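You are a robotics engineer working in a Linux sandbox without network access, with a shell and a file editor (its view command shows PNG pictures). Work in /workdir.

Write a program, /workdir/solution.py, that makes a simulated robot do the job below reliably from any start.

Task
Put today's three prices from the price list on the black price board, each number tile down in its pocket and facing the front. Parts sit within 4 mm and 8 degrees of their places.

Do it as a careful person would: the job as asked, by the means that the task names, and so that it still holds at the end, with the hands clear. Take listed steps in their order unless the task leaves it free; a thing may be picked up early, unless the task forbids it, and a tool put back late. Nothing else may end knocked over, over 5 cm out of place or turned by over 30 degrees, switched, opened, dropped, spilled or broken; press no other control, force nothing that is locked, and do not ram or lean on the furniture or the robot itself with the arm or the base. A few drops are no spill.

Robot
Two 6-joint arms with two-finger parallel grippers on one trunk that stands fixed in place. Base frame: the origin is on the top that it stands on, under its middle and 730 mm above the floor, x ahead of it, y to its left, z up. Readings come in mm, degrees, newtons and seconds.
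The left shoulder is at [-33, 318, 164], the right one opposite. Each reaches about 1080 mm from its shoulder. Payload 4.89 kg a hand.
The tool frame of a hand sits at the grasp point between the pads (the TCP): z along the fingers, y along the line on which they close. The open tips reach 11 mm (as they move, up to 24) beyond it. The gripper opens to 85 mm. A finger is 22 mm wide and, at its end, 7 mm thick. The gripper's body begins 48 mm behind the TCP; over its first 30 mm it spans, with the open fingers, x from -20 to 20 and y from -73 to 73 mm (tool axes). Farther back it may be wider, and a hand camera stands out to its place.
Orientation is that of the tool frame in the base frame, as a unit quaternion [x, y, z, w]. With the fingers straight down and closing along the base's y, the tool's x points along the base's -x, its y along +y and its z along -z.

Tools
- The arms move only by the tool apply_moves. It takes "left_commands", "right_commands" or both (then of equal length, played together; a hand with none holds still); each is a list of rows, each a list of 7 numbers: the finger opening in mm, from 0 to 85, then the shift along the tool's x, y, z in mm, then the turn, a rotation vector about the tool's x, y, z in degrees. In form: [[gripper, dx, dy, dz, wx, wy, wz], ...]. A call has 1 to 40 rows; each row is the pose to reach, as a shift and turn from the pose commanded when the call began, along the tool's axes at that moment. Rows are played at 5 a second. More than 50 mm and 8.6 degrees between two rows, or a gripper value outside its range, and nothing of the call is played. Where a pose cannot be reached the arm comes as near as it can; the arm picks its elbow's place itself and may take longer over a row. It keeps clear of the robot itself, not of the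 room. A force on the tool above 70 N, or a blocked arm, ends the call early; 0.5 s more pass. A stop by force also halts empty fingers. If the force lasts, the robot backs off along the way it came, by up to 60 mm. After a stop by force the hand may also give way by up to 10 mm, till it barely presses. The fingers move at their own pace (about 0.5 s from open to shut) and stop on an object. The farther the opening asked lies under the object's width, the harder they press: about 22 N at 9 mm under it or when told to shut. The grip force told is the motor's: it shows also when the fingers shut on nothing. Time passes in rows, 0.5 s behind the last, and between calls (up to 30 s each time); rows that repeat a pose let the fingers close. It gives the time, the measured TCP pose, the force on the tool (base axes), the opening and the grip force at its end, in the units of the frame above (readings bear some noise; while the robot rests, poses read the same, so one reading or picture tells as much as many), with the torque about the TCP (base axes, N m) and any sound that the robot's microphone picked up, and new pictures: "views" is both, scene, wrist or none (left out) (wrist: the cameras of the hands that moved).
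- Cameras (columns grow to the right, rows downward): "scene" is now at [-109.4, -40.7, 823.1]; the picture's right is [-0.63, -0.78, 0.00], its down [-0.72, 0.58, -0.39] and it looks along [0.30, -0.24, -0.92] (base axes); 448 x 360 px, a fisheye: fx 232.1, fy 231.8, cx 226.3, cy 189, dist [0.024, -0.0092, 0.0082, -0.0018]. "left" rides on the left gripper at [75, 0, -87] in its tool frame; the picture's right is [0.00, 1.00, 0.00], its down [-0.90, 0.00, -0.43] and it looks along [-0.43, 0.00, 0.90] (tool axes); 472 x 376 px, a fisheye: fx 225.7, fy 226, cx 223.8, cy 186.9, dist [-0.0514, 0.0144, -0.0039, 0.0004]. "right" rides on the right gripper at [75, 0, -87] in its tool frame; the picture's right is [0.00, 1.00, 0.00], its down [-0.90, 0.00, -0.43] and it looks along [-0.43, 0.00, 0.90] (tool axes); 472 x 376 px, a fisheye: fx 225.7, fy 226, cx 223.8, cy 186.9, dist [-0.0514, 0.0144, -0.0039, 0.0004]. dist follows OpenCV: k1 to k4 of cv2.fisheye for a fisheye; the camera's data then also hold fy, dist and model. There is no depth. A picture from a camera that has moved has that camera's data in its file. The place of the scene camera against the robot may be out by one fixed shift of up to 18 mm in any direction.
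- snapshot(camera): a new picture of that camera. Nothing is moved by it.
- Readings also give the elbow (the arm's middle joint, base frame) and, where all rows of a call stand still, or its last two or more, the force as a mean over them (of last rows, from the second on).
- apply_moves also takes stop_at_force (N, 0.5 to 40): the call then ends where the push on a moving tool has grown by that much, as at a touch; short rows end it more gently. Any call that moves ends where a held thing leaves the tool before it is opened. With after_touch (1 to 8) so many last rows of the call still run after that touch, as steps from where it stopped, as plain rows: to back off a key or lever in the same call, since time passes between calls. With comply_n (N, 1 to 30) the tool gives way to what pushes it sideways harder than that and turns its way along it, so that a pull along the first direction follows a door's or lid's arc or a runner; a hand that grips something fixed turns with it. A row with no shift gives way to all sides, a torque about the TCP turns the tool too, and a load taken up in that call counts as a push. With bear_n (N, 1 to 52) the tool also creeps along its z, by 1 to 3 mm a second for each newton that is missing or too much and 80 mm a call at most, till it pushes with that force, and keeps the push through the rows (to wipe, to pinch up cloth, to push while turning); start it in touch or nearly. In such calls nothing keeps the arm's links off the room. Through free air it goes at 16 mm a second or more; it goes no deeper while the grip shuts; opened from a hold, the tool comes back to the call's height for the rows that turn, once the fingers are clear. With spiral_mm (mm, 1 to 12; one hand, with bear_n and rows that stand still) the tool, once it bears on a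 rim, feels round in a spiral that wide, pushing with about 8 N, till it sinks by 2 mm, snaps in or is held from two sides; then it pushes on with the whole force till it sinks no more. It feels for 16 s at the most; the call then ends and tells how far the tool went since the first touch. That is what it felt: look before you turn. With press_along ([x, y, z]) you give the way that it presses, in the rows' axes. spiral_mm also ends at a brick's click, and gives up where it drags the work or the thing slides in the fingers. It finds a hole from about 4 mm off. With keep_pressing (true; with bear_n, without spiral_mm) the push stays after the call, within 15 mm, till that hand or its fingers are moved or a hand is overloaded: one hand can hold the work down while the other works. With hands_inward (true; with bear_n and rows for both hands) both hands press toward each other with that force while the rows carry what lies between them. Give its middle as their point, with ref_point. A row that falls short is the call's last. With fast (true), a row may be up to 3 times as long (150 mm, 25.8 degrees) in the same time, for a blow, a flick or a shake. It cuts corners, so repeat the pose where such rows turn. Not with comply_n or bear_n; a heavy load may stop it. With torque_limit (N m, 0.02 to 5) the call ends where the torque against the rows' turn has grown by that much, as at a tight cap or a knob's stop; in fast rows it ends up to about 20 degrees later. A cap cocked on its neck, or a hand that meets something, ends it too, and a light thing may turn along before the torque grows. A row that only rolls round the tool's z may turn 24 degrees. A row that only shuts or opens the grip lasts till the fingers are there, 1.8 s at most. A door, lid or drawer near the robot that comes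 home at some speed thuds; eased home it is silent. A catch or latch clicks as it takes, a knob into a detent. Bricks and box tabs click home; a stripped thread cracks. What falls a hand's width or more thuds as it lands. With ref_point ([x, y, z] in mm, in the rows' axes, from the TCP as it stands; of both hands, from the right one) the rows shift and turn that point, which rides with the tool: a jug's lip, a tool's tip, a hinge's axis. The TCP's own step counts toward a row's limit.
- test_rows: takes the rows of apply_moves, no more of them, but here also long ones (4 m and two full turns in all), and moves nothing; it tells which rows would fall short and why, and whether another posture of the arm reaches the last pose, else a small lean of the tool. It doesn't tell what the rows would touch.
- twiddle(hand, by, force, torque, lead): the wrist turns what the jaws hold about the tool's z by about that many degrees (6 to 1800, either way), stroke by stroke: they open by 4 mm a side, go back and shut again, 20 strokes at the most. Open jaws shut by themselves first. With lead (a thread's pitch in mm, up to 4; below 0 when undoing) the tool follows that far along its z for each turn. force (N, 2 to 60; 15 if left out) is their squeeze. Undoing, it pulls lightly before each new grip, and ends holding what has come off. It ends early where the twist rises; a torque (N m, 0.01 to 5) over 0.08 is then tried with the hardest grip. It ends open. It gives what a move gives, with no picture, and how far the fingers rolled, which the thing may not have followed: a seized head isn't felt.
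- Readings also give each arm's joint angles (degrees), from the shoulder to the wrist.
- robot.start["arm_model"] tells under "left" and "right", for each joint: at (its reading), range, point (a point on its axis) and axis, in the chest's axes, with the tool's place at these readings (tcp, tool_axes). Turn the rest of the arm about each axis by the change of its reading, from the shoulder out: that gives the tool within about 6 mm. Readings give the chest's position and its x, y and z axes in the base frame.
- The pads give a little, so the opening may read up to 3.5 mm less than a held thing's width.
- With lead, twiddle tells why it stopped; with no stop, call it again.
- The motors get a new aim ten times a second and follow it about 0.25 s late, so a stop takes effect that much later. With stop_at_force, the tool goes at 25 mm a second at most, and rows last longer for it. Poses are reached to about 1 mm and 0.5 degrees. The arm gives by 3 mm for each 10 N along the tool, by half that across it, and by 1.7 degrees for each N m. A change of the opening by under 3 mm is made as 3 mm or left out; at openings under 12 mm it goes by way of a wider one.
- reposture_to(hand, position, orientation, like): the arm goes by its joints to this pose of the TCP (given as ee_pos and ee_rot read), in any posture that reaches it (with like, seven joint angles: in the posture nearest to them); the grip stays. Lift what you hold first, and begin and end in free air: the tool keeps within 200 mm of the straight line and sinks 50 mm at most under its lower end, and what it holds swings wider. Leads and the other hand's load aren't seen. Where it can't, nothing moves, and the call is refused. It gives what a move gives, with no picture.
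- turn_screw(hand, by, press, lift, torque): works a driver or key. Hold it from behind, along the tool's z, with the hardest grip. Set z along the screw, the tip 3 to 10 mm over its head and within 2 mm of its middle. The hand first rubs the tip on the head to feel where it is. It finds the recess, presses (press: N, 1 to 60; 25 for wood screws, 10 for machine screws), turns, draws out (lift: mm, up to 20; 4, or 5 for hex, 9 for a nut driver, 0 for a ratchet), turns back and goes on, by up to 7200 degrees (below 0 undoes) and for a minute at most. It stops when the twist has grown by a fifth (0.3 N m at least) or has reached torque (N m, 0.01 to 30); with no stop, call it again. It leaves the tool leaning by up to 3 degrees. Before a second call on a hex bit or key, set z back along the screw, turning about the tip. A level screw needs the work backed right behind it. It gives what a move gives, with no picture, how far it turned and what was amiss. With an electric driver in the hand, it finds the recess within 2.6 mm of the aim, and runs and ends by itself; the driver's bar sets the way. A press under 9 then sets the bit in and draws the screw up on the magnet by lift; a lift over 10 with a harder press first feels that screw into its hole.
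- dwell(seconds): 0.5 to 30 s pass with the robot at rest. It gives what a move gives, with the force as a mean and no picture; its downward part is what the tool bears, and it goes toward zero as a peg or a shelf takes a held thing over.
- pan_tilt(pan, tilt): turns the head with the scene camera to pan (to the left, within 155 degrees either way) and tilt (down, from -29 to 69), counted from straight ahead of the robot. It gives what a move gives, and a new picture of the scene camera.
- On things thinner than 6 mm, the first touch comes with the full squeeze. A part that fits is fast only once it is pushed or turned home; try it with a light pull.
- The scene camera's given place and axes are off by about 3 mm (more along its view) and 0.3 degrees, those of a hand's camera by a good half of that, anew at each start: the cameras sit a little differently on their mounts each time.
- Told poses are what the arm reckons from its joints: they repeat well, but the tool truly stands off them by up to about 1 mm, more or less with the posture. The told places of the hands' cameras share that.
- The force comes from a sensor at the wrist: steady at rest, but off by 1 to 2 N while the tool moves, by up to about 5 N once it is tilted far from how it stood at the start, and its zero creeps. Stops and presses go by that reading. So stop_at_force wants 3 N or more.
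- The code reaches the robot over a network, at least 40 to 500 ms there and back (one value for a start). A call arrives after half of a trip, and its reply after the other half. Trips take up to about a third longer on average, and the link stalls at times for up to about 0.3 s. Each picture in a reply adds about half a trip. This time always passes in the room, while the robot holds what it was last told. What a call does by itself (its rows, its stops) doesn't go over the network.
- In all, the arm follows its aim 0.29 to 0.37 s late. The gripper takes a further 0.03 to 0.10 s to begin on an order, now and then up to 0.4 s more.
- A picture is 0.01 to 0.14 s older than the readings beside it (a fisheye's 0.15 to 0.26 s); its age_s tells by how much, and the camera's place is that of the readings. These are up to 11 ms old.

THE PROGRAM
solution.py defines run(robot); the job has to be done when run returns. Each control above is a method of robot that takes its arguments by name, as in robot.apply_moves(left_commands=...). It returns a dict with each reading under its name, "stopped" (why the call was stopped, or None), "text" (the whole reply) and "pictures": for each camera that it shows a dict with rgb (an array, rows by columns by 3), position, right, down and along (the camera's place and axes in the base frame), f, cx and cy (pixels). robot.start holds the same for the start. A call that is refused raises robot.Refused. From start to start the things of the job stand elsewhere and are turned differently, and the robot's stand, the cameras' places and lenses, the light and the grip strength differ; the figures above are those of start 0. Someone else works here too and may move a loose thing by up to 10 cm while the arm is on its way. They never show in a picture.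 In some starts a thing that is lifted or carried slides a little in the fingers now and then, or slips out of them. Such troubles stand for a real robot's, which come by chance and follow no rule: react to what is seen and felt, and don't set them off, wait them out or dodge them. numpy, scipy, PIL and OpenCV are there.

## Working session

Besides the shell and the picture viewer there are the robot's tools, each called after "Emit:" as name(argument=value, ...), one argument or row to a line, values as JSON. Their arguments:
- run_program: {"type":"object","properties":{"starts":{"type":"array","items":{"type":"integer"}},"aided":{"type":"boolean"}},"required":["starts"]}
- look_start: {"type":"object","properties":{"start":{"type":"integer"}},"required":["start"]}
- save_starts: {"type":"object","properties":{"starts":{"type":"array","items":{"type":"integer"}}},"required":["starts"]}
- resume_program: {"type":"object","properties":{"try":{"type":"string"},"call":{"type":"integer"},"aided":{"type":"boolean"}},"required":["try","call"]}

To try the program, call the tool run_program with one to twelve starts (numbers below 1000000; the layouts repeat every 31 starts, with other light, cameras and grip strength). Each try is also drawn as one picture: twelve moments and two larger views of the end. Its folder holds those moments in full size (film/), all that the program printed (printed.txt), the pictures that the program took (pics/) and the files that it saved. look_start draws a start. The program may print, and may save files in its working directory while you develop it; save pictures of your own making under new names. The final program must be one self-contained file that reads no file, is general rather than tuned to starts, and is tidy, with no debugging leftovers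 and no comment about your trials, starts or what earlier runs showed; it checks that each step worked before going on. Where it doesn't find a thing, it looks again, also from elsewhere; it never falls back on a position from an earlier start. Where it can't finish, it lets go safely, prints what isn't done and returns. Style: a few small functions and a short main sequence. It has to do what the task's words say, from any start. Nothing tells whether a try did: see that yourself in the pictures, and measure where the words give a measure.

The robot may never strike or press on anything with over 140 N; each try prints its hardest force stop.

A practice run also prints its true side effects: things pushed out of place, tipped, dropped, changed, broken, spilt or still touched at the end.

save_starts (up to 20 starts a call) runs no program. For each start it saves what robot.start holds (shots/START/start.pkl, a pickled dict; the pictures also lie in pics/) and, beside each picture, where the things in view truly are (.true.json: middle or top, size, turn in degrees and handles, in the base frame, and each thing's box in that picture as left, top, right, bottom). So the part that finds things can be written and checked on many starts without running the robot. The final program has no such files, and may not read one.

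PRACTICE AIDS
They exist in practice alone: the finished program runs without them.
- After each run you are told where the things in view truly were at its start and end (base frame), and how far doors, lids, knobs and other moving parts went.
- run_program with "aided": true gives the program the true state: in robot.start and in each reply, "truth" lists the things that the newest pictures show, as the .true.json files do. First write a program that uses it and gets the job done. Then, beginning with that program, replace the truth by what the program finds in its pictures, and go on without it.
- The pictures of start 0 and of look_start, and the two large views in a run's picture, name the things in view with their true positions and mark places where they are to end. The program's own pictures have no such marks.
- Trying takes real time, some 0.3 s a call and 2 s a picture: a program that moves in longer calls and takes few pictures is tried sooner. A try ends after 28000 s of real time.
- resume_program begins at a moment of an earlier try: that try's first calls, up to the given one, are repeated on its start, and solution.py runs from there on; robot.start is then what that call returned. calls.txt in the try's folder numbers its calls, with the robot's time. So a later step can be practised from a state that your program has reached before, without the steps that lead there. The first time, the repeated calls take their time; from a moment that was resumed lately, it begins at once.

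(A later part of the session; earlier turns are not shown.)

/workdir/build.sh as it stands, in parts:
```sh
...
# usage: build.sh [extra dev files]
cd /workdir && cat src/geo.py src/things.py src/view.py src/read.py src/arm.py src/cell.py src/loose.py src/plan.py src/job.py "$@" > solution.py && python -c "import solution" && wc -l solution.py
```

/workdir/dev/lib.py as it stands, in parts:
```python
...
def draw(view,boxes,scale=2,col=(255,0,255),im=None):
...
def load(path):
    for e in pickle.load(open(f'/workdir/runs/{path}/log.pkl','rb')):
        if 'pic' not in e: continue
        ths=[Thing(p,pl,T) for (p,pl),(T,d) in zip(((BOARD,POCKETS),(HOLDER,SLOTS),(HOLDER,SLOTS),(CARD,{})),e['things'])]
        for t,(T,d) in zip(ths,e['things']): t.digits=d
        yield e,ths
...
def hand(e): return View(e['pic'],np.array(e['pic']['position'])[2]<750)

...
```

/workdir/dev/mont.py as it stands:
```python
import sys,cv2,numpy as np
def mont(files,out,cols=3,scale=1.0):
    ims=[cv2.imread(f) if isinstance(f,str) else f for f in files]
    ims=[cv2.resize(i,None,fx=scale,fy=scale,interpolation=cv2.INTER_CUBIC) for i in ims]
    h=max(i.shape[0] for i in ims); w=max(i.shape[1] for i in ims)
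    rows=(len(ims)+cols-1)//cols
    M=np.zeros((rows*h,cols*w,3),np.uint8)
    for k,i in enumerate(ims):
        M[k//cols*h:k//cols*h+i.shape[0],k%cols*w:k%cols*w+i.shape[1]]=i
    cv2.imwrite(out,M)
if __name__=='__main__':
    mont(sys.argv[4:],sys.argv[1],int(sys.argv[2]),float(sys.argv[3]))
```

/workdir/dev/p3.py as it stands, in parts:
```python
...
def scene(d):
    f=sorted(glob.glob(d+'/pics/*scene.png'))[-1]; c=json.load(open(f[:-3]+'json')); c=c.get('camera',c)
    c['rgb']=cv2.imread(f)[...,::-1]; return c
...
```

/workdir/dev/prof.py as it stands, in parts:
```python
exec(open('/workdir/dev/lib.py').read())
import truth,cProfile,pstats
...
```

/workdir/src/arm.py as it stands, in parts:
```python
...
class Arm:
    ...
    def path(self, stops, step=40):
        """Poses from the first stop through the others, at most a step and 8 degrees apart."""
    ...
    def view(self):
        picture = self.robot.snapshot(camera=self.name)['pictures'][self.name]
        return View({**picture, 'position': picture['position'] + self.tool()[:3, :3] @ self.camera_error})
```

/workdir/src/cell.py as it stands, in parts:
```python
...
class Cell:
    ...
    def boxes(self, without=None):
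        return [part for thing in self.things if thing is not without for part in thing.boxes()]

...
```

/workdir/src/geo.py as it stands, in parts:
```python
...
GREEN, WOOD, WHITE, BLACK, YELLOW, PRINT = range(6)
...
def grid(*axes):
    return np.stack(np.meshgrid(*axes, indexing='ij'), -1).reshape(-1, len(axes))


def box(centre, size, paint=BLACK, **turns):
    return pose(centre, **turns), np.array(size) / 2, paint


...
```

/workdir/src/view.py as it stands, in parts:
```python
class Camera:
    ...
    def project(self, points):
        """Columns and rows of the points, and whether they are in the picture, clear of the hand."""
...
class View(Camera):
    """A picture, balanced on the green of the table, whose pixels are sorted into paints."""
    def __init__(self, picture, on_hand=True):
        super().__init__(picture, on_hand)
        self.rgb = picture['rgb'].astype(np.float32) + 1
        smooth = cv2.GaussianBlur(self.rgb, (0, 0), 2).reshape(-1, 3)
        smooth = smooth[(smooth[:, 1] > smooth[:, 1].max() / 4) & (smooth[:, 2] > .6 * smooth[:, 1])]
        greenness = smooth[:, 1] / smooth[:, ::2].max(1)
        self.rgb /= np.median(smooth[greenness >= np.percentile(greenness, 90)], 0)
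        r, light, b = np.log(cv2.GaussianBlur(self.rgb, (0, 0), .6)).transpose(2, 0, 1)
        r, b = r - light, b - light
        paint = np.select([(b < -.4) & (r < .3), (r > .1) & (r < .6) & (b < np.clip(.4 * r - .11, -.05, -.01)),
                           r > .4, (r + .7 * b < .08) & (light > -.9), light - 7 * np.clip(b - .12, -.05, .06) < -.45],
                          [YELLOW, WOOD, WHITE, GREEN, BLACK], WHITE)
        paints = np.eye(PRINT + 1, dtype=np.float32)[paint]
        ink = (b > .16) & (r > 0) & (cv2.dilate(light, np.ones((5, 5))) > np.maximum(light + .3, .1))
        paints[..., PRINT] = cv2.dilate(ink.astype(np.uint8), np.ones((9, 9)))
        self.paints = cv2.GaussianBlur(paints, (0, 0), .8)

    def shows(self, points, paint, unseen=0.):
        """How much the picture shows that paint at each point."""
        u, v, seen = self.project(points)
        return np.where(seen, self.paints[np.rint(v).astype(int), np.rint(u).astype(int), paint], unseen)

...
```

```bash
cd /workdir && cat dev/harness.py dev/n.sh dev/lib.py src/read.py | cut -c1-220; ls runs | tail -20; for s in 29 11 10; do echo == $s; dev/n.sh 015_start$s | cut -c1-200| head -40; done
```

```text
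# ======== development harness
import pickle, time, traceback
LOG = []; CELL = []; T0 = time.time()
def fmt(x):
    if isinstance(x, np.ndarray) and x.shape == (4, 4): return str(vector(x).round(1).tolist())
    if isinstance(x, (np.ndarray, np.floating, float)): return str(np.round(x, 2).tolist())
    return str(x)
def now(): return max(a.reply['t'] for a in CELL[0].arms) if CELL else 0
def note(*a): open('notes.txt', 'a').write(f'{now():.0f}/{time.process_time():.0f} ' + ' '.join(map(fmt, a)) + '\n')
def xyz(T): return np.r_[T[:2, 3], np.degrees(np.arctan2(T[1, 0], T[0, 0]))].round(1)
def kind(t): return 'board' if t.parts is BOARD else 'holder' if t.parts is HOLDER else 'card' if t.parts is CARD else 'tile'
def keep(tag, view, **more):
    LOG.append(dict(tag=tag, t=now(), pic=view.camera, things=[(t.T.copy(), dict(t.digits)) for t in CELL[0].things], **more))
def wrap(owner, name):
    def deco(f):
        old = owner[name] if isinstance(owner, dict) else getattr(owner, name)
        new = lambda *a, **k: f(old, *a, **k)
        owner.__setitem__(name, new) if isinstance(owner, dict) else setattr(owner, name, new)
    return deco
G = globals(); COUNT = {'test': 0}
@wrap(Cell, '__init__')
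def _(old, c, r): old(c, r); CELL.append(c)
@wrap(G, 'fit')
def _(old, v, t, o):
    b = t.T
    if v.on_hand: keep(kind(t), v)
    s = old(v, t, o)
    if v.on_hand: note('fit', len(LOG) - 1, kind(t), s, xyz(t.T), 'd', xyz(t.T) - xyz(b))
    return s
@wrap(Cell, 'survey')
def _(old, c): old(c); note('survey', [xyz(t.T).tolist() for t in c.things])
@wrap(Cell, 'calibrate')
def _(old, c): old(c); note('calib', c.arm.name, c.arm.camera_error, xyz(c.board.T))
@wrap(Cell, 'review')
def _(old, c): old(c); keep('scene', c.scene); note('REVIEW', [xyz(t.T).tolist() for t in c.things])
@wrap(Cell, 'read_tiles')
def _(old, c, t): r = old(c, t); note('read', kind(t), r, ''.join(str(t.digits.get(k, '-'))[0] for k in t.places)); return r
@wrap(Cell, 'read_prices')
def _(old, c): r = old(c); note('prices', ''.join(str(r[k]) for k in POCKETS)[::-1]); return r
@wrap(Arm, 'reaches')
def _(old, a, s): COUNT['test'] += 1; return old(a, s)
@wrap(Arm, 'play')
def _(old, a, p, **k):
    r = old(a, p, **k)
    if 'bear_n' in k: note('  bear', k.get('spiral_mm'), (a.tool() - p[-1])[:3, 3], a.reading('opening'), str(a.reply['stopped'])[:40])
    elif k: note('  feel', (a.tool() - p[-1])[:3, 3], a.reading('opening'), str(a.reply['stopped'])[:20])
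    elif not r or apart(a.tool(), p[-1]) > 4: note('  SHORT', a.name, p[-1], a.tool(), a.reading('opening'), a.reply['stopped'])
    return r
@wrap(G, 'plan_move')
def _(old, c, t, k, st, pocket=None):
    n = COUNT['test']; r = old(c, t, k, st, pocket)
    note('plan', t.digits[k], kind(t), 'pocket' if pocket is not None else f'STANCE{[s is st for s in STANCES].index(True)}', c.arm and c.arm.name, 'tests', COUNT['test'] - n,
         *(('w', r[0].opening - 13, 'slant', round(slant(t.place(k) @ r[0].T)), 'area', r[0].area, 'lift', len(r[1]), 'to', r[2][:3, 3].round()) if r else ('NONE',)))
    return r
@wrap(G, 'fit_tile')
def _(old, ev, boxes, near):
    r = old(ev, boxes, near); note('FIT_TILE', len(LOG), len(ev), near, r[0], r[1])
    for e in ev: keep('ring', e.view, near=near, T=r[0])
    return r
@wrap(G, 'turned_right')
def _(old, T, v): r = old(T, v); note('  turned', r[0][2, :3], r[1]); return r
@wrap(G, 'advance')
def _(old, c, p, d):
    try: return old(c, p, d)
    except Mishap as m: note('MISHAP', *m.args); print('mishap', round(now())); raise
@wrap(G, 'run')
def _(old, robot):
    try: old(robot); note('END', COUNT); print('end', round(now()), round(time.time() - T0))
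    except Exception: note(traceback.format_exc()); print(traceback.format_exc()[-300:])
    finally: pickle.dump(LOG, open('log.pkl', 'wb'))
#!/bin/sh
# brief notes: hides routine lines
grep -v "^ *File\|~~\|\^^\|  feel \[.\{8,24\}\] 1[78]\.[0-9] None\|feel .*, 1[3-6]\.[0-9]*\] [45]\.[0-9] stopped\|bear 4 .*it sank\|plan . holder pocket [a-z]* tests [3-9] w 5.0 slant 0\|fit [0-9]* \(holder\|board\) 0\.[
import sys,pickle,time,glob,os
sys.path.insert(0,'/workdir/dev')
for f in ('geo','things','view','read','arm','cell','loose','plan'): exec(compile(open(f'/workdir/src/{f}.py').read(),f,'exec'))
from H import H
from mont import mont
PAL=np.array([[0,140,0],[30,90,170],[255,255,255],[0,0,0],[0,230,230],[128,128,128]],np.uint8)
def raw(view,P):
    c=view.camera; import cam
    return cam.project(c,P)
def draw(view,boxes,scale=2,col=(255,0,255),im=None):
    if im is None: im=cv2.resize(view.camera['rgb'][...,::-1].copy(),None,fx=scale,fy=scale,interpolation=cv2.INTER_CUBIC)
    for T,h,p in boxes:
        for ax in range(3):
            for s1 in (-1,1):
                for s2 in (-1,1):
                    P=np.zeros((9,3)); P[:,ax]=np.linspace(-1,1,9); P[:,(ax+1)%3]=s1; P[:,(ax+2)%3]=s2
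                    P=apply(T,P*h)
                    q,_=view.expects(boxes,P); vis=norm(q-view.eye,axis=1)>norm(P-view.eye,axis=1)-1.5
                    uv=(raw(view,P)+.5)*scale-.5
                    for k in range(8):
                        if vis[k] and vis[k+1]: cv2.line(im,tuple(int(x) for x in (uv[k]*16)),tuple(int(x) for x in (uv[k+1]*16)),col,1,cv2.LINE_AA,4)
    return im
def xyz(T): return np.r_[T[:2,3],np.degrees(np.arctan2(T[1,0],T[0,0]))].round(1)
def load(path):
    for e in pickle.load(open(f'/workdir/runs/{path}/log.pkl','rb')):
        if 'pic' not in e: continue
        ths=[Thing(p,pl,T) for (p,pl),(T,d) in zip(((BOARD,POCKETS),(HOLDER,SLOTS),(HOLDER,SLOTS),(CARD,{})),e['things'])]
        for t,(T,d) in zip(ths,e['things']): t.digits=d
        yield e,ths
def rest(ths,t): return [b for o in ths if o is not t for b in o.boxes()]
def hand(e): return View(e['pic'],np.array(e['pic']['position'])[2]<750)

def paintim(v): return PAL[np.argmax(v.paints[...,:5],-1)]


# ---------------------------------------------------------------- reading digits

FONT = """
..+##+.. ...+#+.. .+####+. .+####+. ...+##+. .######. .+####+. +######+ .+####+. .+####+.
.######. ..+###.. .######. .######. ..+####. +######. .######. +######+ .######. .######.
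+##++##+ ..####.. +##++##+ +##++##. ..+####. +##+++.. +##++##+ .+++###+ +##++##+ +##++##+
+##++##+ ..+###.. +##..##+ .++.+##+ ..#####. +##..... +##..++. ....###. +##++##+ +##++##+
+##..##+ ...+##.. +##..##+ ....+##. ..#++##. +#####+. +##..... ....##+. +##++##+ +##..##+
+##..##+ ...+##.. ....+##+ ...+###. .+#++##. +######. +##+++.. ...+##+. .######. +##++##+
+##..##+ ...+##.. ....###. ...+###. .##.+##. .##++##+ +######. ...###.. .######. +######+
+##..##+ ...+##.. ...+##+. ....###. .##.+##. .+..+##+ +######+ ..+##+.. +##++##+ .######+
+##..##+ ...+##.. ...##+.. ....+##+ +##.+##. .....##+ +##++##+ ..###... +##++##+ ..+++##+
+##..##+ ...+##.. ..###... +++..##+ +##+###+ +#+..##+ +##..##+ ..###... +##..##+ .....##+
+##++##+ ...+##.. .+##+... +##..##+ +######+ +##.+##+ +##++##+ .+##+... +##..##+ .++..##+
+##++##+ ...+##.. .###+... +##++##. .+++###+ +##++##+ +##++##+ .+##+... +##++##+ +##++##+
.######. ...+##.. +######. .######. ....+##. +######. .######. .###+... .######. .######.
..+##+.. ...+#+.. +######. .+####+. ....+#+. .+####+. .+####+. .+##.... .+####+. .+####+.
"""
GLYPHS = [cv2.GaussianBlur(np.pad(np.kron(glyph[:, :8], np.ones((2, 2))), 3), (0, 0), 1).astype(np.float32)
          for glyph in np.hsplit(np.array([['.+#'.find(c) for c in line + ' '] for line in FONT.split('\n')[1:-1]]), 10)]


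def digit_in(ink, least):
    """The digit, 28 pixels high, that clearly fits best somewhere in a picture of ink, or None."""
    scores = [cv2.matchTemplate(ink, glyph, cv2.TM_CCOEFF_NORMED).max() for glyph in GLYPHS]
    second, best = np.sort(scores)[-2:]
    return int(np.argmax(scores)) if best > max(least, second + .025) else None


def read_tile(view, T):
    """The digit of a tile whose front the view shows at just that pose, or None."""
    front = T @ pose((-TILE[0] / 2, 0, 7.5))
    to_eye = view.eye - front[:3, 3]
    if -front[:3, 0] @ to_eye < .25 * norm(to_eye):
        return None
    face = view.face(front, np.arange(15, -16, -1.), np.arange(21, -22, -1.))
    return digit_in(1 - face[..., 1] / face[..., 0], .87)


def read_list(view, card):
    """The digits of the list, keyed like the pockets: by the line from below and the place from the right."""
    red = view.face(card.T @ PRICE_COLUMN, np.arange(95, -95, -1.), np.arange(100, -100, -1.))[..., 0]
    ink = 1 - red / cv2.morphologyEx(red, cv2.MORPH_CLOSE, np.ones((15, 15)))
    blots = cv2.connectedComponentsWithStats((ink > .5).astype(np.uint8))[2][1:, :4].tolist()
    lines = {}
    for x, y, w, h in sorted((blot for blot in blots if max(blot[2], 24) < blot[3] < 50), reverse=True):
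        line = lines.setdefault(next((top for top in lines if abs(top - y) < 20), y), [])
        if not line or line[-1][0] - x - w < .28 * h:
            cut = cv2.getRectSubPix(ink, (round(1.15 * h), round(1.35 * h)), (x + w / 2 - .5, y + h / 2 - .5))
            line.append((x, digit_in(cv2.resize(cut, (25, 38)), .7)))
    return {(row, k): digit for row, top in enumerate(sorted(lines, reverse=True))
            for k, (_, digit) in enumerate(lines[top])}
011_start9
012_start1
013_start0
013_start11
013_start15
013_start19
013_start20
013_start22
013_start24
013_start27
013_start29
013_start3
014_start0
014_start1
015_start10
015_start11
015_start19
015_start20
015_start24
015_start29
== 29
17/9 survey [[238.8, -350.2, 1.3], [193.4, 45.7, -25.9], [233.2, -508.5, 3.3], [486.9, -151.4, -1.7]]
43/10 calib left [-1.02, 0.19, 0.0] [237.2, -347.4, -0.1]
48/10 read holder True -43321000
75/11 calib right [1.23, 0.95, 0.0] [236.9, -347.3, -0.1]
85/12 fit 7 holder 0.76 [227.9, -506.3, 1.7] d [-5.3, 2.2, -1.6]
94/14 fit 9 holder 0.68 [227.7, -507.3, 2.0] d [-0.6, -2.2, 0.6]
110/15 read holder True --N876655
118/15 fit 12 card 0.7 [485.6, -152.4, -3.0] d [-1.3, -1.0, -1.3]
118/15 prices 24501900875
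118/17 plan 5 holder pocket right tests 36 NONE
118/17 plan 5 holder STANCE0 right tests 3 w 5.0 slant 0 area 550 lift 1 to [345.0, 15.0, 25.0]
158/18   feel [-0.1, -0.1, 12.61] 4.8 stopped in row 14 (r
175/20 FIT_TILE 14 5 [345.0, 15.0, 15.0] [345.3, 15.5, 25.0, 0.0, 0.0, 135.0] 525.87
175/20   turned [0.0, 0.0, 1.0] 5
195/23 plan 5 tile pocket left tests 28 w 5.0 slant 0 area 550 lift 1 to [237.0, -347.0, 33.0]
224/23   feel [0.27, -0.26, 2.01] 4.8 stopped in row 16 (l
225/23   bear None [0.0, 0.2, -0.1] 4.8 None
230/23   SHORT left [237.1, -347.4, 127.0, 127.0, 127.4, -0.0] [236.8, -346.9, 122.5, 127.0, 127.4, 0.0] 18.0 None
244/24 plan 7 holder pocket right tests 37 NONE
244/25 plan 7 holder STANCE0 right tests 13 w 5.0 slant 15 area 561 lift 1 to [420.0, -540.0, 25.0]
281/25   feel [0.59, -0.09, 12.52] 5.2 stopped in row 14 (r
300/27 FIT_TILE 20 5 [420.0, -540.0, 15.0] [420.4, -539.6, 25.0, 0.0, 0.0, 44.8] 670.87
300/27   turned [0.0, -0.0, 1.0] 7
300/29 plan 7 tile pocket right tests 38 NONE
300/29 plan 7 tile STANCE0 right tests 3 w 5.0 slant 0 area 550 lift 1 to [210.0, -705.0, 25.0]
333/29   feel [0.1, -0.6, 12.41] 4.8 stopped in row 14 (r
351/31 FIT_TILE 25 5 [210.0, -705.0, 15.0] [210.2, -704.7, 25.0, -0.0, 0.0, 180.0] 600.34
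351/31   turned [-0.0, 0.0, 1.0] 7
351/32 plan 7 tile pocket right tests 11 w 5.0 slant 15 area 561 lift 1 to [237.0, -307.0, 33.0]
388/34 plan 8 holder pocket right tests 36 NONE
388/34 plan 8 holder STANCE0 right tests 7 w 5.0 slant 15 area 561 lift 1 to [390.0, -555.0, 25.0]
419/35   feel [0.11, -0.11, 12.42] 4.8 stopped in row 13 (r
439/37 FIT_TILE 31 5 [390.0, -555.0, 15.0] [390.6, -555.4, 25.0, 166.5, 68.3, 0.0] 680.32
439/37   turned [0.0, -0.0, 1.0] 8
439/37 plan 8 tile pocket right tests 3 w 5.0 slant 0 area 550 lift 1 to [237.0, -267.0, 33.0]
486/38 read board True 578--------
486/39 plan None holder STANCE0 right tests 44 w 32.0 slant 30 area 110 lift 1 to [390.0, -555.0, 25.0]
510/40   feel [1.27, -0.7, 1.02] 44.8 None
522/40   feel [-0.16, -0.24, 13.52] 32.0 stopped in row 12 (r
541/41 FIT_TILE 37 5 [390.0, -555.0, 15.0] [389.1, -554.4, 25.0, 0.0, 0.0, 135.3] 562.93
== 11
12/9 survey [[104.2, -190.2, 2.4], [246.8, -353.5, 26.1], [91.3, 231.1, -8.9], [361.8, 9.4, 11.0]]
28/9 fit 0 board 0.75 [84.8, -196.2, -0.2] d [-19.4, -6.0, -2.6]
33/9 fit 1 board 0.78 [86.5, -201.3, 0.2] d [1.7, -5.1, 0.4]
37/10 fit 2 board 0.76 [88.3, -199.6, -0.0] d [1.8, 1.7, -0.2]
37/10 calib left [-1.34, 1.9, 0.0] [86.9, -198.4, -0.0]
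46/11 read holder True -43321000
65/11 fit 5 board 0.79 [87.2, -198.0, 0.4] d [0.3, 0.4, 0.4]
70/12 fit 6 board 0.79 [85.9, -198.3, 0.3] d [-1.3, -0.3, -0.1]
74/12 fit 7 board 0.79 [85.6, -199.3, -0.3] d [-0.3, -1.0, -0.6]
78/12 fit 8 board 0.78 [87.1, -199.3, 0.1] d [1.5, 0.0, 0.4]
78/12 calib right [-0.79, -0.54, 0.0] [86.5, -198.8, 0.2]
108/16 read holder True --N87N655
115/16 fit 14 card 0.71 [357.1, -7.9, 12.0] d [-4.7, -17.3, 1.0]
118/16 fit 15 card 0.68 [361.0, -17.0, 19.9] d [3.9, -9.1, 7.9]
120/17 fit 16 card 0.7 [354.2, -7.7, 12.5] d [-6.8, 9.3, -7.4]
120/17 prices 24501900875
150/18   feel [-0.09, -0.24, 7.21] 4.8 stopped in row 15 (r
152/18   bear None [0.3, 0.4, -0.1] 4.8 None
170/20 plan 7 holder pocket left tests 31 w 5.0 slant 0 area 550 lift 1 to [86.0, -159.0, 33.0]
232/23 plan 8 holder pocket left tests 41 w 5.0 slant 0 area 550 lift 1 to [86.0, -119.0, 33.0]
259/24   feel [0.15, -0.04, 19.31] 4.8 stopped in row 9 (le
286/24 read board True 578--------
286/26 plan None holder STANCE0 right tests 43 w 32.0 slant 30 area 110 lift 1 to [375.0, -300.0, 25.0]
302/26   feel [-0.09, 0.17, 0.12] 44.9 None
314/26   feel [0.26, -0.5, 11.82] 32.0 stopped in row 13 (r
336/26   SHORT right [550.5, -300.1, 109.0, -0.0, -155.0, -0.0] [488.7, -306.3, 125.4, 20.9, -166.0, -4.4] 45.2 stopped in row 10 (right hand): the arm was blocked (hand on something outside
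346/28 FIT_TILE 21 5 [375.0, -300.0, 15.0] [375.3, -299.5, 25.0, 0.0, 0.0, -179.9] 581.1
346/28   turned [0.0, 0.0, 1.0] 9
346/29 plan 9 tile pocket right tests 7 w 5.0 slant 15 area 561 lift 1 to [136.0, -119.0, 69.0]
372/29   feel [0.23, 0.22, 1.62] 4.8 stopped in row 16 (r
373/29   bear None [0.3, 0.2, -0.1] 4.8 None
466/32 plan 1 holder pocket left tests 7 w 5.0 slant 15 area 561 lift 1 to [136.0, -79.0, 69.0]
517/33 read board True 5780091----
544/34   feel [0.63, 0.15, 5.21] 4.8 stopped in row 16 (r
545/34   bear None [0.2, 0.1, -0.1] 4.8 None
560/35 plan 0 holder pocket left tests 8 w 5.0 slant 15 area 561 lift 1 to [186.0, -198.0, 105.0]
586/35   feel [0.39, -0.04, 1.02] 4.8 None
588/35   bear None [0.1, -0.2, 0.0] 4.8 None
593/36 plan 4 holder pocket left tests 8 w 5.0 slant 15 area 561 lift 1 to [186.0, -118.0, 105.0]
620/36   feel [0.33, 0.26, 1.82] 4.8 stopped in row 17 (l
== 10
18/9 survey [[253.7, -356.8, 1.7], [242.2, 67.9, -7.1], [271.1, -529.0, 11.5], [489.8, -129.1, 3.6]]
42/10 calib left [-0.6, -0.58, 0.0] [238.0, -347.5, 0.1]
46/10 read holder True -43321000
76/12 calib right [-0.01, 3.93, 0.0] [237.3, -347.4, -0.0]
88/12 fit 6 holder 0.79 [253.3, -519.0, 9.4] d [-17.8, 10.0, -2.1]
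98/13 fit 8 holder 0.18 [185.4, -547.9, -5.4] d [-68.2, -30.1, -14.7]
109/15 read holder True --N876655
117/15 fit 11 card 0.67 [484.9, -128.4, 2.8] d [-4.9, 0.7, -0.8]
117/15 prices 24501900875
117/17 plan 5 holder pocket right tests 38 NONE
117/17 plan 5 holder STANCE0 right tests 3 w 5.0 slant 0 area 550 lift 1 to [420.0, -465.0, 25.0]
152/18   feel [0.1, -0.5, 12.01] 4.8 stopped in row 14 (r
174/20 FIT_TILE 13 5 [420.0, -465.0, 15.0] [421.3, -464.8, 25.0, -0.0, 0.0, 44.2] 621.5
174/20   turned [-0.0, -0.0, 1.0] 5
174/21 plan 5 tile pocket right tests 30 NONE
174/22 plan 5 tile STANCE0 right tests 3 w 5.0 slant 0 area 550 lift 1 to [480.0, -540.0, 25.0]
209/22   feel [0.2, 0.3, 11.91] 4.8 stopped in row 14 (r
230/24 FIT_TILE 18 5 [480.0, -540.0, 15.0] [480.2, -538.8, 25.0, -0.0, -0.0, 45.5] 699.97
230/24   turned [0.0, -0.0, 1.0] 5
230/26 plan 5 tile pocket right tests 31 w 5.0 slant 30 area 283 lift 1 to [237.0, -347.0, 33.0]
283/27 plan 7 holder pocket right tests 32 NONE
283/28 plan 7 holder STANCE0 right tests 7 w 5.0 slant 15 area 561 lift 1 to [435.0, -555.0, 25.0]
319/28   feel [0.11, -0.41, 11.92] 4.8 stopped in row 14 (r
341/30 FIT_TILE 24 5 [435.0, -555.0, 15.0] [434.7, -554.2, 25.0, -0.0, -0.0, 46.1] 690.38
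341/30   turned [0.0, -0.0, 1.0] 7
341/31 plan 7 tile pocket right tests 13 w 5.0 slant 15 area 561 lift 1 to [237.0, -307.0, 33.0]
431/32 read board True 578--------
431/34 plan None holder STANCE0 right tests 36 w 5.0 slant 45 area 475 lift 2 to [435.0, -555.0, 25.0]
472/34   feel [0.4, 0.2, 11.83] 4.8 stopped in row 14 (r
494/36 FIT_TILE 31 5 [435.0, -555.0, 15.0] [437.1, -555.6, 25.0, -0.0, 0.0, 44.9] 696.66
494/36   turned [-0.0, -0.0, 1.0] 9
494/37 plan 9 tile pocket right tests 3 w 5.0 slant 0 area 550 lift 1 to [287.0, -267.0, 69.0]
665/40 read board True 5780091----
819/45 read board True 57800910542
830/45 END {'test': 349}
```

```bash
cd /workdir && ls runs/015_start19 runs/015_start19/film | head -40; ls runs/015_start19/pics | head -5
```

```text
runs/015_start19:
calls.txt
film
film.png
log.pkl
notes.txt
pics
printed.txt
solution.py

runs/015_start19/film:
00_0s.png
01_35s.png
02_71s.png
03_94s.png
04_137s.png
05_196s.png
06_275s.png
07_379s.png
08_521s.png
09_614s.png
10_719s.png
11_811s.png
000_left.json
000_left.png
000_right.json
000_right.png
000_scene.json
```

View /workdir/runs/015_start19/film.png

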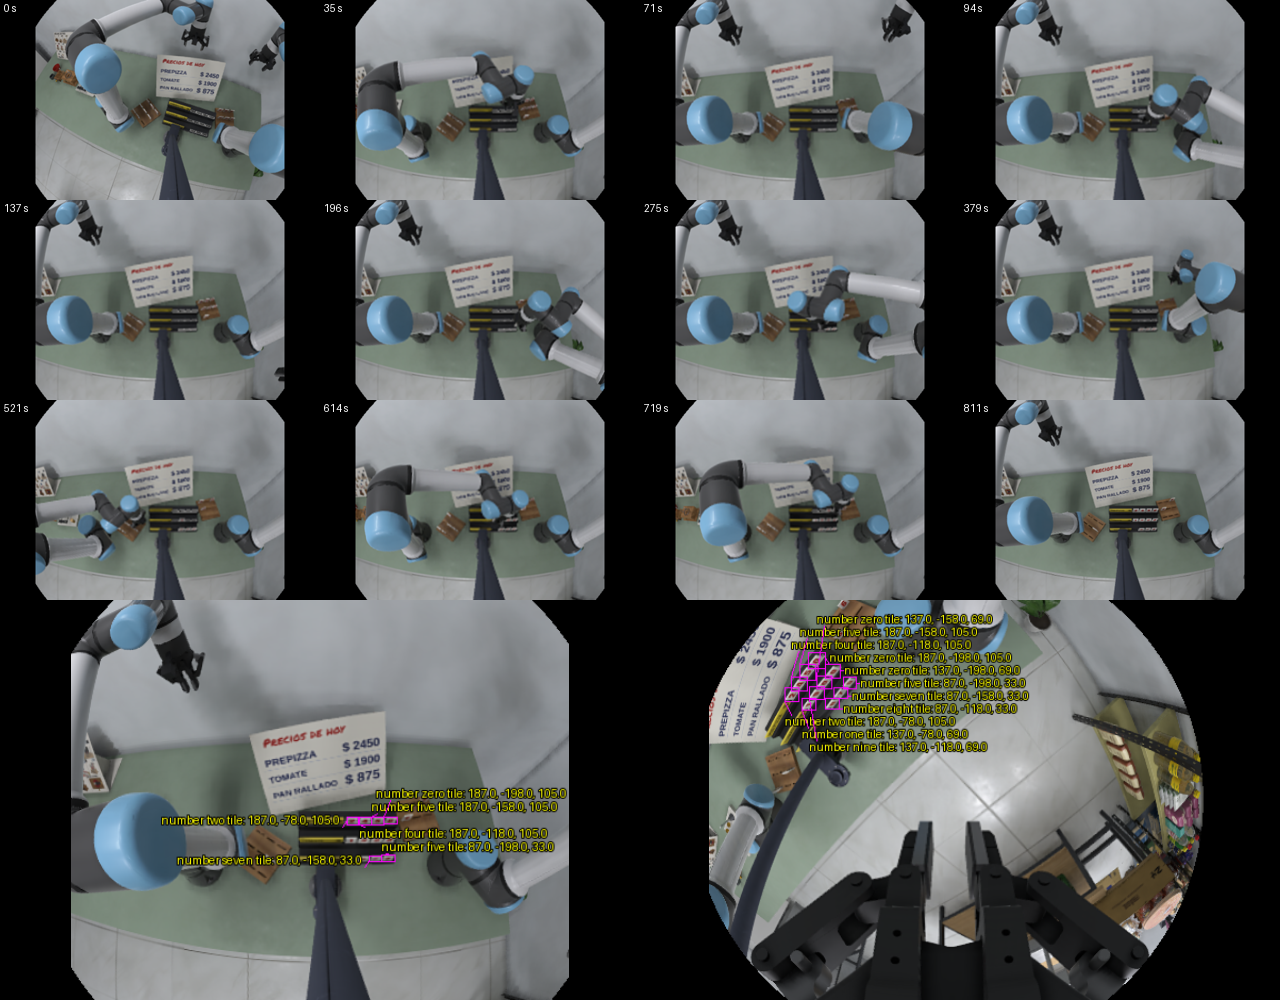

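```bash
cd /workdir && grep -n "SHORT" runs/015_start*/notes.txt | cut -c1-420; cat runs/015_start19/printed.txt | tail; head -5 runs/015_start19/calls.txt
```

```text
runs/015_start11/notes.txt:44:336/26   SHORT right [550.5, -300.1, 109.0, -0.0, -155.0, -0.0] [488.7, -306.3, 125.4, 20.9, -166.0, -4.4] 45.2 stopped in row 10 (right hand): the arm was blocked (hand on something outside); the commanded pose is now the measured one
runs/015_start19/notes.txt:48:394/28   SHORT right [565.8, -451.9, 116.3, -46.6, 173.9, 0.0] [548.1, -430.1, 117.7, -54.4, 171.2, 0.2] 18.0 stopped in row 10 (right hand): the force on the tool passed its limit at 70 N (the readings are from after the stop); the commanded pose is now the measured one
runs/015_start19/notes.txt:49:410/28   SHORT right [578.3, -449.8, 132.7, 127.3, 127.3, -0.0] [542.0, -470.8, 129.3, 116.6, 131.8, 6.7] 18.0 stopped in row 12 (right hand): the force on the tool passed its limit at 93 N (the readings are from after the stop); the commanded pose is now the measured one
runs/015_start19/notes.txt:50:413/28   SHORT right [415.5, -341.5, 172.5, 78.7, 136.3, -17.5] [413.7, -344.0, 175.3, 77.8, 137.9, -19.0] 18.0 None
runs/015_start29/notes.txt:31:230/23   SHORT left [237.1, -347.4, 127.0, 127.0, 127.4, -0.0] [236.8, -346.9, 122.5, 127.0, 127.4, 0.0] 18.0 None
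end 811 916
1 0.1 s test_rows
2 3.4 s apply_moves
3 3.7 s test_rows
4 6.1 s apply_moves
5 11.0 s apply_moves
```

```bash
cd /workdir && ls runs/015_start19/pics | grep scene | head; cat > dev/w1.py <<'EOF'
exec(open('/workdir/dev/lib.py').read())
import json
from PIL import Image
def pic(path):
    j=json.load(open(path+'.json')); j['rgb']=np.array(Image.open(path+'.png').convert('RGB')); return j
ims=[]
for run in ('015_start19','015_start11','015_start29','015_start20','015_start24','015_start10'):
    fs=sorted(glob.glob(f'/workdir/runs/{run}/pics/*scene.png'))
    p=pic(fs[1][:-4]); 
    if not ims: print({k:v for k,v in p.items() if k!='rgb'})
    v=View(p,False)
    xs=np.arange(900,-500,-4.); ys=np.arange(1100,-1100,-4.)
    P=grid(xs,ys,[0.]); u,w,seen=v.project(P)
    im=cv2.remap(p['rgb'][...,::-1].copy(),u.reshape(len(xs),-1).astype(np.float32),w.reshape(len(xs),-1).astype(np.float32),cv2.INTER_LINEAR)
    for x in range(-400,900,200): cv2.line(im,(0,(900-x)//4),(550,(900-x)//4),(0,255,255),1); cv2.putText(im,str(x),(0,(900-x)//4),0,.4,(0,0,255))
    for y in range(-1000,1100,200): cv2.line(im,((1100-y)//4,0),((1100-y)//4,350),(0,255,255),1); cv2.putText(im,str(y),((1100-y)//4,10),0,.3,(0,0,255))
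    cv2.putText(im,run,(200,340),0,.5,(255,0,0))
    ims.append(im)
cv2.imwrite('/workdir/dev/out.png',np.vstack([np.hstack(ims[i:i+2]) for i in (0,2,4)]))
EOF
python dev/w1.py
```

```text
000_scene.json
000_scene.png
009_scene.json
009_scene.png
{'position': [-93.2, -0.1, 824.5], 'right': [-0.0006, -1.0, 0.0], 'down': [-0.9138, 0.0006, -0.4061], 'along': [0.4061, -0.0003, -0.9138], 'f': 232.1, 'cx': 226.3, 'cy': 189.0, 'fy': 231.8, 'dist': [0.024, -0.0092, 0.0082, -0.0018], 'model': 'fisheye', 'age_s': 0.229}
```

View /workdir/dev/out.png

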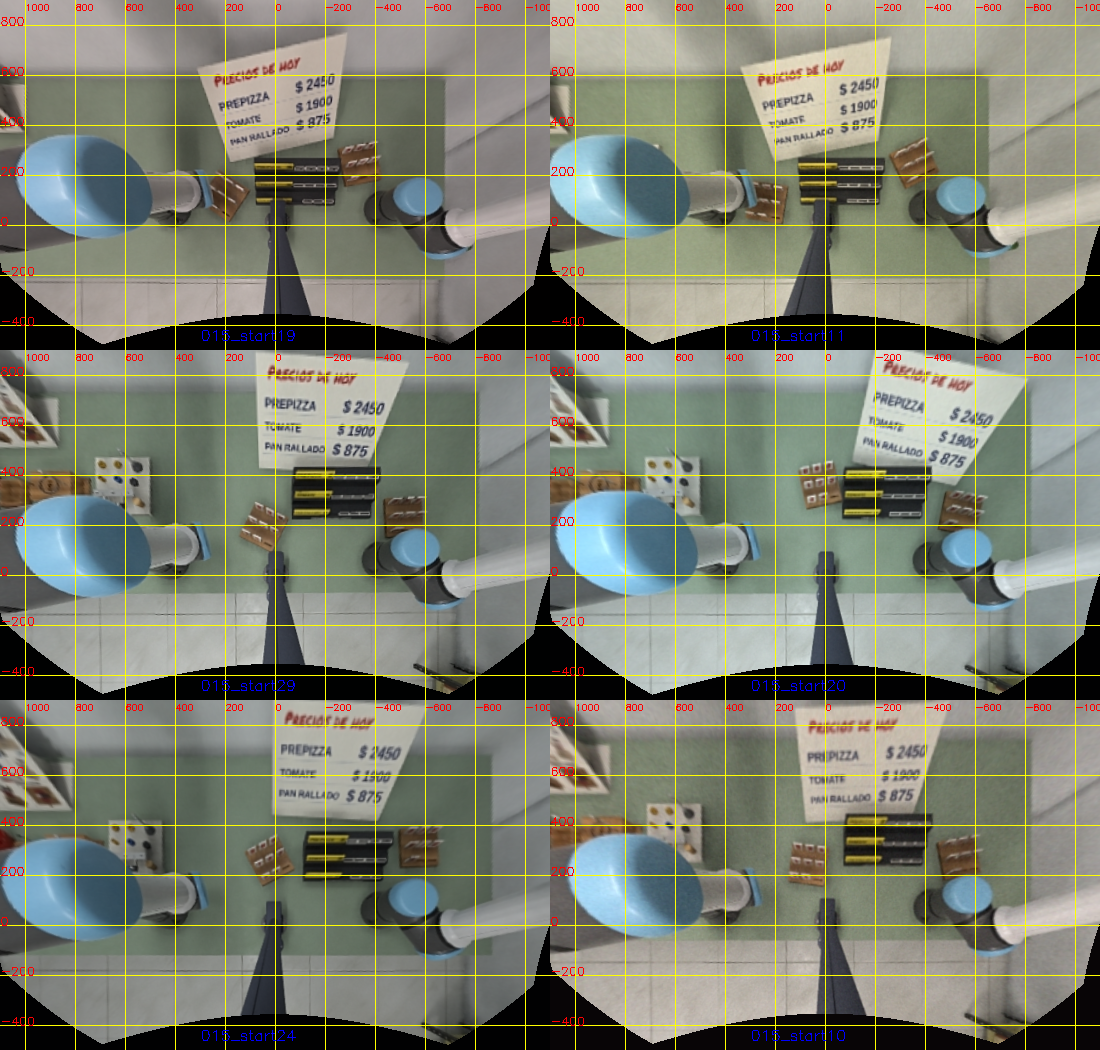

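```bash
cd /workdir && head -30 runs/015_start20/notes.txt | cut -c1-150; echo; sed -n 1,32p runs/015_start19/notes.txt | cut -c1-150
```

```text
17/9 survey [[251.5, -359.6, 4.2], [354.1, 21.3, 12.4], [246.2, -535.3, -11.7], [473.4, -323.4, -13.9]]
35/9 fit 0 board 0.62 [246.8, -353.3, 4.9] d [-4.7, 6.3, 0.7]
40/10 fit 1 board 0.82 [236.3, -349.9, 0.1] d [-10.5, 3.4, -4.8]
44/10 fit 2 board 0.78 [238.8, -348.7, -0.1] d [2.5, 1.2, -0.2]
44/10 calib left [-0.79, -0.81, 0.0] [239.3, -349.7, 0.1]
48/10 fit 3 holder 0.88 [354.2, 21.7, 12.1] d [0.1, 0.4, -0.3]
48/10 read holder True -43321000
66/11 fit 4 board 0.86 [237.5, -349.0, 0.0] d [-1.8, 0.7, -0.1]
70/11 fit 5 board 0.86 [238.5, -348.3, 0.2] d [1.0, 0.7, 0.2]
75/12 fit 6 board 0.84 [237.2, -347.1, 0.2] d [-1.3, 1.2, 0.0]
75/12 calib right [1.02, -0.13, 0.0] [237.4, -348.2, 0.2]
86/13 fit 7 holder 0.7 [240.7, -529.9, -11.0] d [-5.5, 5.4, 0.7]
96/13 fit 8 holder 0.9 [241.5, -529.1, -11.8] d [0.8, 0.8, -0.8]
105/14 fit 9 holder 0.89 [241.0, -528.9, -12.0] d [-0.5, 0.2, -0.2]
111/14 fit 10 holder 0.56 [238.0, -530.7, -9.8] d [-3.0, -1.8, 2.2]
116/15 fit 11 holder 0.9 [241.6, -528.9, -11.3] d [0.6, 0.0, 0.7]
116/15 read holder True --N87665-
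120/15 fit 12 card 0.71 [474.8, -328.0, -13.4] d [1.4, -4.6, 0.5]
120/15 prices 24501900875
120/17 plan 5 holder pocket right tests 29 w 5.0 slant 30 area 283 lift 1 to [237.0, -348.0, 33.0]
134/17 fit 13 holder 0.91 [241.7, -529.4, -11.9] d [0.1, -0.5, -0.6]
139/17   feel [0.15, -0.13, -0.18] 17.6 None
151/17   feel [0.2, 0.13, 14.62] 5.2 stopped in row 11 (r
155/17   bear 4 [0.2, 0.0, -12.7] 5.2 stopped in row 5 (right hand): it sank a
159/19 plan 7 holder pocket right tests 41 NONE
159/20 plan 7 holder STANCE0 right tests 7 w 5.0 slant 15 area 561 lift 1 to [390.0, -615.0, 25.0]
176/20 fit 14 holder 0.91 [241.9, -528.5, -11.1] d [0.2, 0.9, 0.8]
180/20   feel [0.26, 0.25, 0.22] 18.0 None
193/20   feel [0.31, 0.19, 12.22] 4.8 stopped in row 14 (r
214/22 FIT_TILE 15 5 [390.0, -615.0, 15.0] [390.5, -615.4, 25.0, -0.0, -0.0, 45.8] 638.6

12/8 survey [[93.3, -206.9, 0.2], [242.1, -334.3, 11.9], [116.6, 203.5, -33.1], [366.4, -11.2, 14.3]]
30/9 fit 0 board 0.82 [84.6, -199.3, -0.1] d [-8.7, 7.6, -0.3]
34/9 fit 1 board 0.84 [89.1, -199.8, 0.0] d [4.5, -0.5, 0.1]
39/10 fit 2 board 0.84 [89.4, -195.3, -0.1] d [0.3, 4.5, -0.1]
39/10 calib left [1.92, 2.33, 0.0] [87.0, -197.3, -0.1]
49/11 fit 3 holder 0.89 [107.6, 211.5, -33.4] d [-9.0, 8.0, -0.3]
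55/11 fit 4 holder 0.91 [108.6, 211.4, -33.8] d [1.0, -0.1, -0.4]
58/12 fit 5 holder 0.92 [107.2, 211.3, -33.3] d [-1.4, -0.1, 0.5]
58/12 read holder True -43321000
79/12 fit 6 board 0.81 [87.8, -196.1, -0.1] d [0.8, 1.2, 0.0]
84/13 fit 7 board 0.81 [86.7, -196.3, 0.1] d [-1.1, -0.2, 0.2]
88/13 fit 8 board 0.8 [86.1, -198.0, -0.0] d [-0.6, -1.7, -0.1]
93/13 fit 9 board 0.84 [88.0, -197.8, 0.2] d [1.9, 0.2, 0.2]
93/13 calib right [-0.76, -0.81, 0.0] [87.2, -197.1, 0.0]
104/15 fit 10 holder 0.86 [235.7, -322.0, 11.7] d [-6.4, 12.3, -0.2]
115/16 fit 11 holder 0.93 [235.3, -322.7, 11.4] d [-0.4, -0.7, -0.3]
121/16 fit 12 holder 0.92 [235.2, -322.8, 11.4] d [-0.1, -0.1, 0.0]
127/17 fit 13 holder 0.08 [255.0, -400.6, -25.4] d [19.8, -77.8, -36.8]
156/19 fit 14 holder 0.93 [234.5, -322.1, 11.4] d [-0.7, 0.7, 0.0]
156/19 read holder True --N876655
161/20 fit 15 card 0.74 [364.7, -6.2, 14.6] d [-1.7, 5.0, 0.3]
161/20 prices 24501900875
175/20 plan 5 holder pocket right tests 4 w 5.0 slant 0 area 550 lift 1 to [87.0, -197.0, 33.0]
180/21 fit 16 holder 0.87 [234.8, -323.4, 12.1] d [0.3, -1.3, 0.7]
186/21   feel [0.31, -0.08, -0.89] 17.7 None
204/21   feel [-0.07, 0.27, 5.11] 4.9 stopped in row 16 (r
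206/21   bear None [0.3, 0.4, -0.2] 4.9 None
210/22 plan 7 holder pocket right tests 15 w 5.0 slant 30 area 283 lift 1 to [87.0, -157.0, 33.0]
219/22 fit 17 holder 0.9 [235.8, -323.9, 11.8] d [1.0, -0.5, -0.3]
224/22   feel [0.13, -0.48, -0.38] 18.0 None
241/22   feel [0.17, 0.27, 15.02] 4.9 stopped in row 10 (r
245/22   bear 4 [0.0, -1.2, -13.5] 4.9 stopped in row 5 (right hand): it sank a
```

```bash
cd /workdir && cat > dev/w2.py <<'EOF'
exec(open('/workdir/dev/lib.py').read())
ims=[]
for run,i in (('015_start20',7),('015_start20',0),('015_start19',13),('015_start10',8),('015_start20',10),('015_start29',9)):
    e,ths=list(load(run))[i]
    v=hand(e); im=draw(v,ths[0].boxes()+ths[2].boxes(),1); cv2.putText(im,f'{run} {i}',(5,15),0,.5,(0,255,255)); ims.append(im)
cv2.imwrite('/workdir/dev/out.png',np.vstack([np.hstack(ims[i:i+3]) for i in (0,3)]))
EOF
python dev/w2.py
```

```text
(no output)
```

View /workdir/dev/out.png

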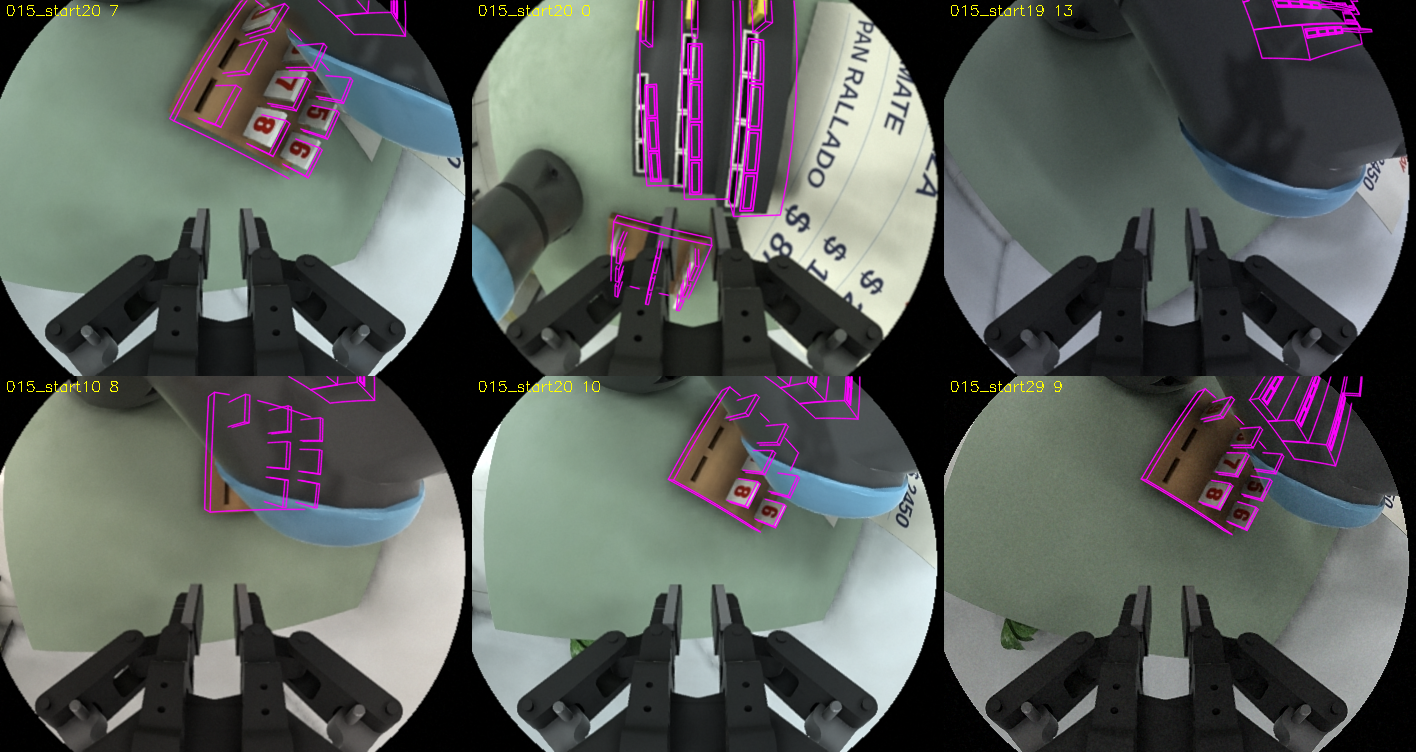

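```bash
cd /workdir && python - <<'EOF'
import re
def sub(f,a,b):
    s=open(f).read(); assert s.count(a)==1,(f,a,s.count(a)); open(f,'w').write(s.replace(a,b))
sub('src/view.py',"""                           r > .4, (r + .7 * b < .08) & (light > -.9), light - 7 * np.clip(b - .12, -.05, .06) < -.45],
                          [YELLOW, WOOD, WHITE, GREEN, BLACK], WHITE)""",
"""                           r > .4, b - r > .4, (r + .7 * b < .08) & (light > -.9),
                           light - 7 * np.clip(b - .12, -.05, .06) < -.45],
                          [YELLOW, WOOD, WHITE, BLACK, GREEN, BLACK], WHITE)""")
open('src/view.py','a').write('''

def wall_behind(view):
    """The wall, which stands where the green of the table ends."""
    ahead = np.arange(1000, 250, -5.)
    green = view.shows(grid(ahead, np.arange(-600, 600, 10), [0]), GREEN).reshape(len(ahead), -1).mean(1)
    return box((ahead[np.argmax(green > green.max() / 3)] + 50, 0, 500), (100, 3000, 1000), WHITE)
''')
EOF
cat > dev/w3.py <<'EOF'
exec(open('/workdir/dev/lib.py').read())
import json
from PIL import Image
def pic(path):
    j=json.load(open(path+'.json')); j['rgb']=np.array(Image.open(path+'.png').convert('RGB')); return j
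for run in sorted(glob.glob('/workdir/runs/01[345]_*')):
    fs=sorted(glob.glob(f'{run}/pics/*scene.png'))
    if len(fs)<2: continue
    v=View(pic(fs[1][:-4]),False)
    n=open(run+'/notes.txt').read().split('\n')[0][:40] if os.path.exists(run+'/notes.txt') else ''
    ahead = np.arange(1000, 250, -25.)
    green = v.shows(grid(ahead, np.arange(-600, 600, 10), [0]), GREEN).reshape(len(ahead), -1).mean(1)
    print(run[-11:],wall_behind(v)[0][0,3]-50,''.join(str(int(g*10)) for g in green),n)
EOF
OMP_NUM_THREADS=1 python dev/w3.py
```

```text
/013_start0 710.0 000000000000555556666899777665 [[228.0, -239.0, 0.9], [166.0, 154.1, -2
013_start11 580.0 000000000000000004555555665667 [[95.5, -185.8, 0.5], [245.4, -351.0, 27
013_start15 710.0 000000000000555555666555555565 [[227.8, -253.3, -0.0], [383.1, 163.4, -
013_start19 580.0 000000000000000004555555666666 [[90.2, -206.2, -0.7], [239.9, -331.2, 1
013_start20 730.0 000000000005666666555543344434 [[238.3, -351.0, 0.6], [350.9, 20.7, 12.
013_start22 725.0 000000000003555556667896553333 [[245.9, -351.3, 0.9], [267.3, 61.7, -3.
013_start24 670.0 000000000000025555566668864433 [[190.5, -393.4, 0.5], [254.4, 23.7, 27.
013_start27 740.0 000000000015555566667787655566 [[255.0, -139.4, 0.8], [301.5, -288.6, -
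013_start29 730.0 000000000004555555566555666654 [[241.0, -350.1, 1.3], [190.1, 45.1, -26
/013_start3 735.0 000000000005556665666666543333 [[246.3, -351.1, 0.7], [319.8, 85.5, -3.
/014_start0 710.0 000000000000555556666799777665 18/25 survey [[225.9, -238.6, -0.4], [16
/014_start1 725.0 000000000003555556667887444455 13/21 survey [[237.9, -248.8, 1.7], [375
015_start10 740.0 000000000005555555566554665433 18/9 survey [[253.7, -356.8, 1.7], [242.
015_start11 580.0 000000000000000004555555666666 12/9 survey [[104.2, -190.2, 2.4], [246.
015_start19 580.0 000000000000000004555555666666 12/8 survey [[93.3, -206.9, 0.2], [242.1
015_start20 730.0 000000000005666666555543345444 17/9 survey [[251.5, -359.6, 4.2], [354.
015_start24 675.0 000000000000035555566668864433 17/9 survey [[188.8, -394.5, 0.0], [257.
015_start29 730.0 000000000004555555566555666654 17/9 survey [[238.8, -350.2, 1.3], [193.
```

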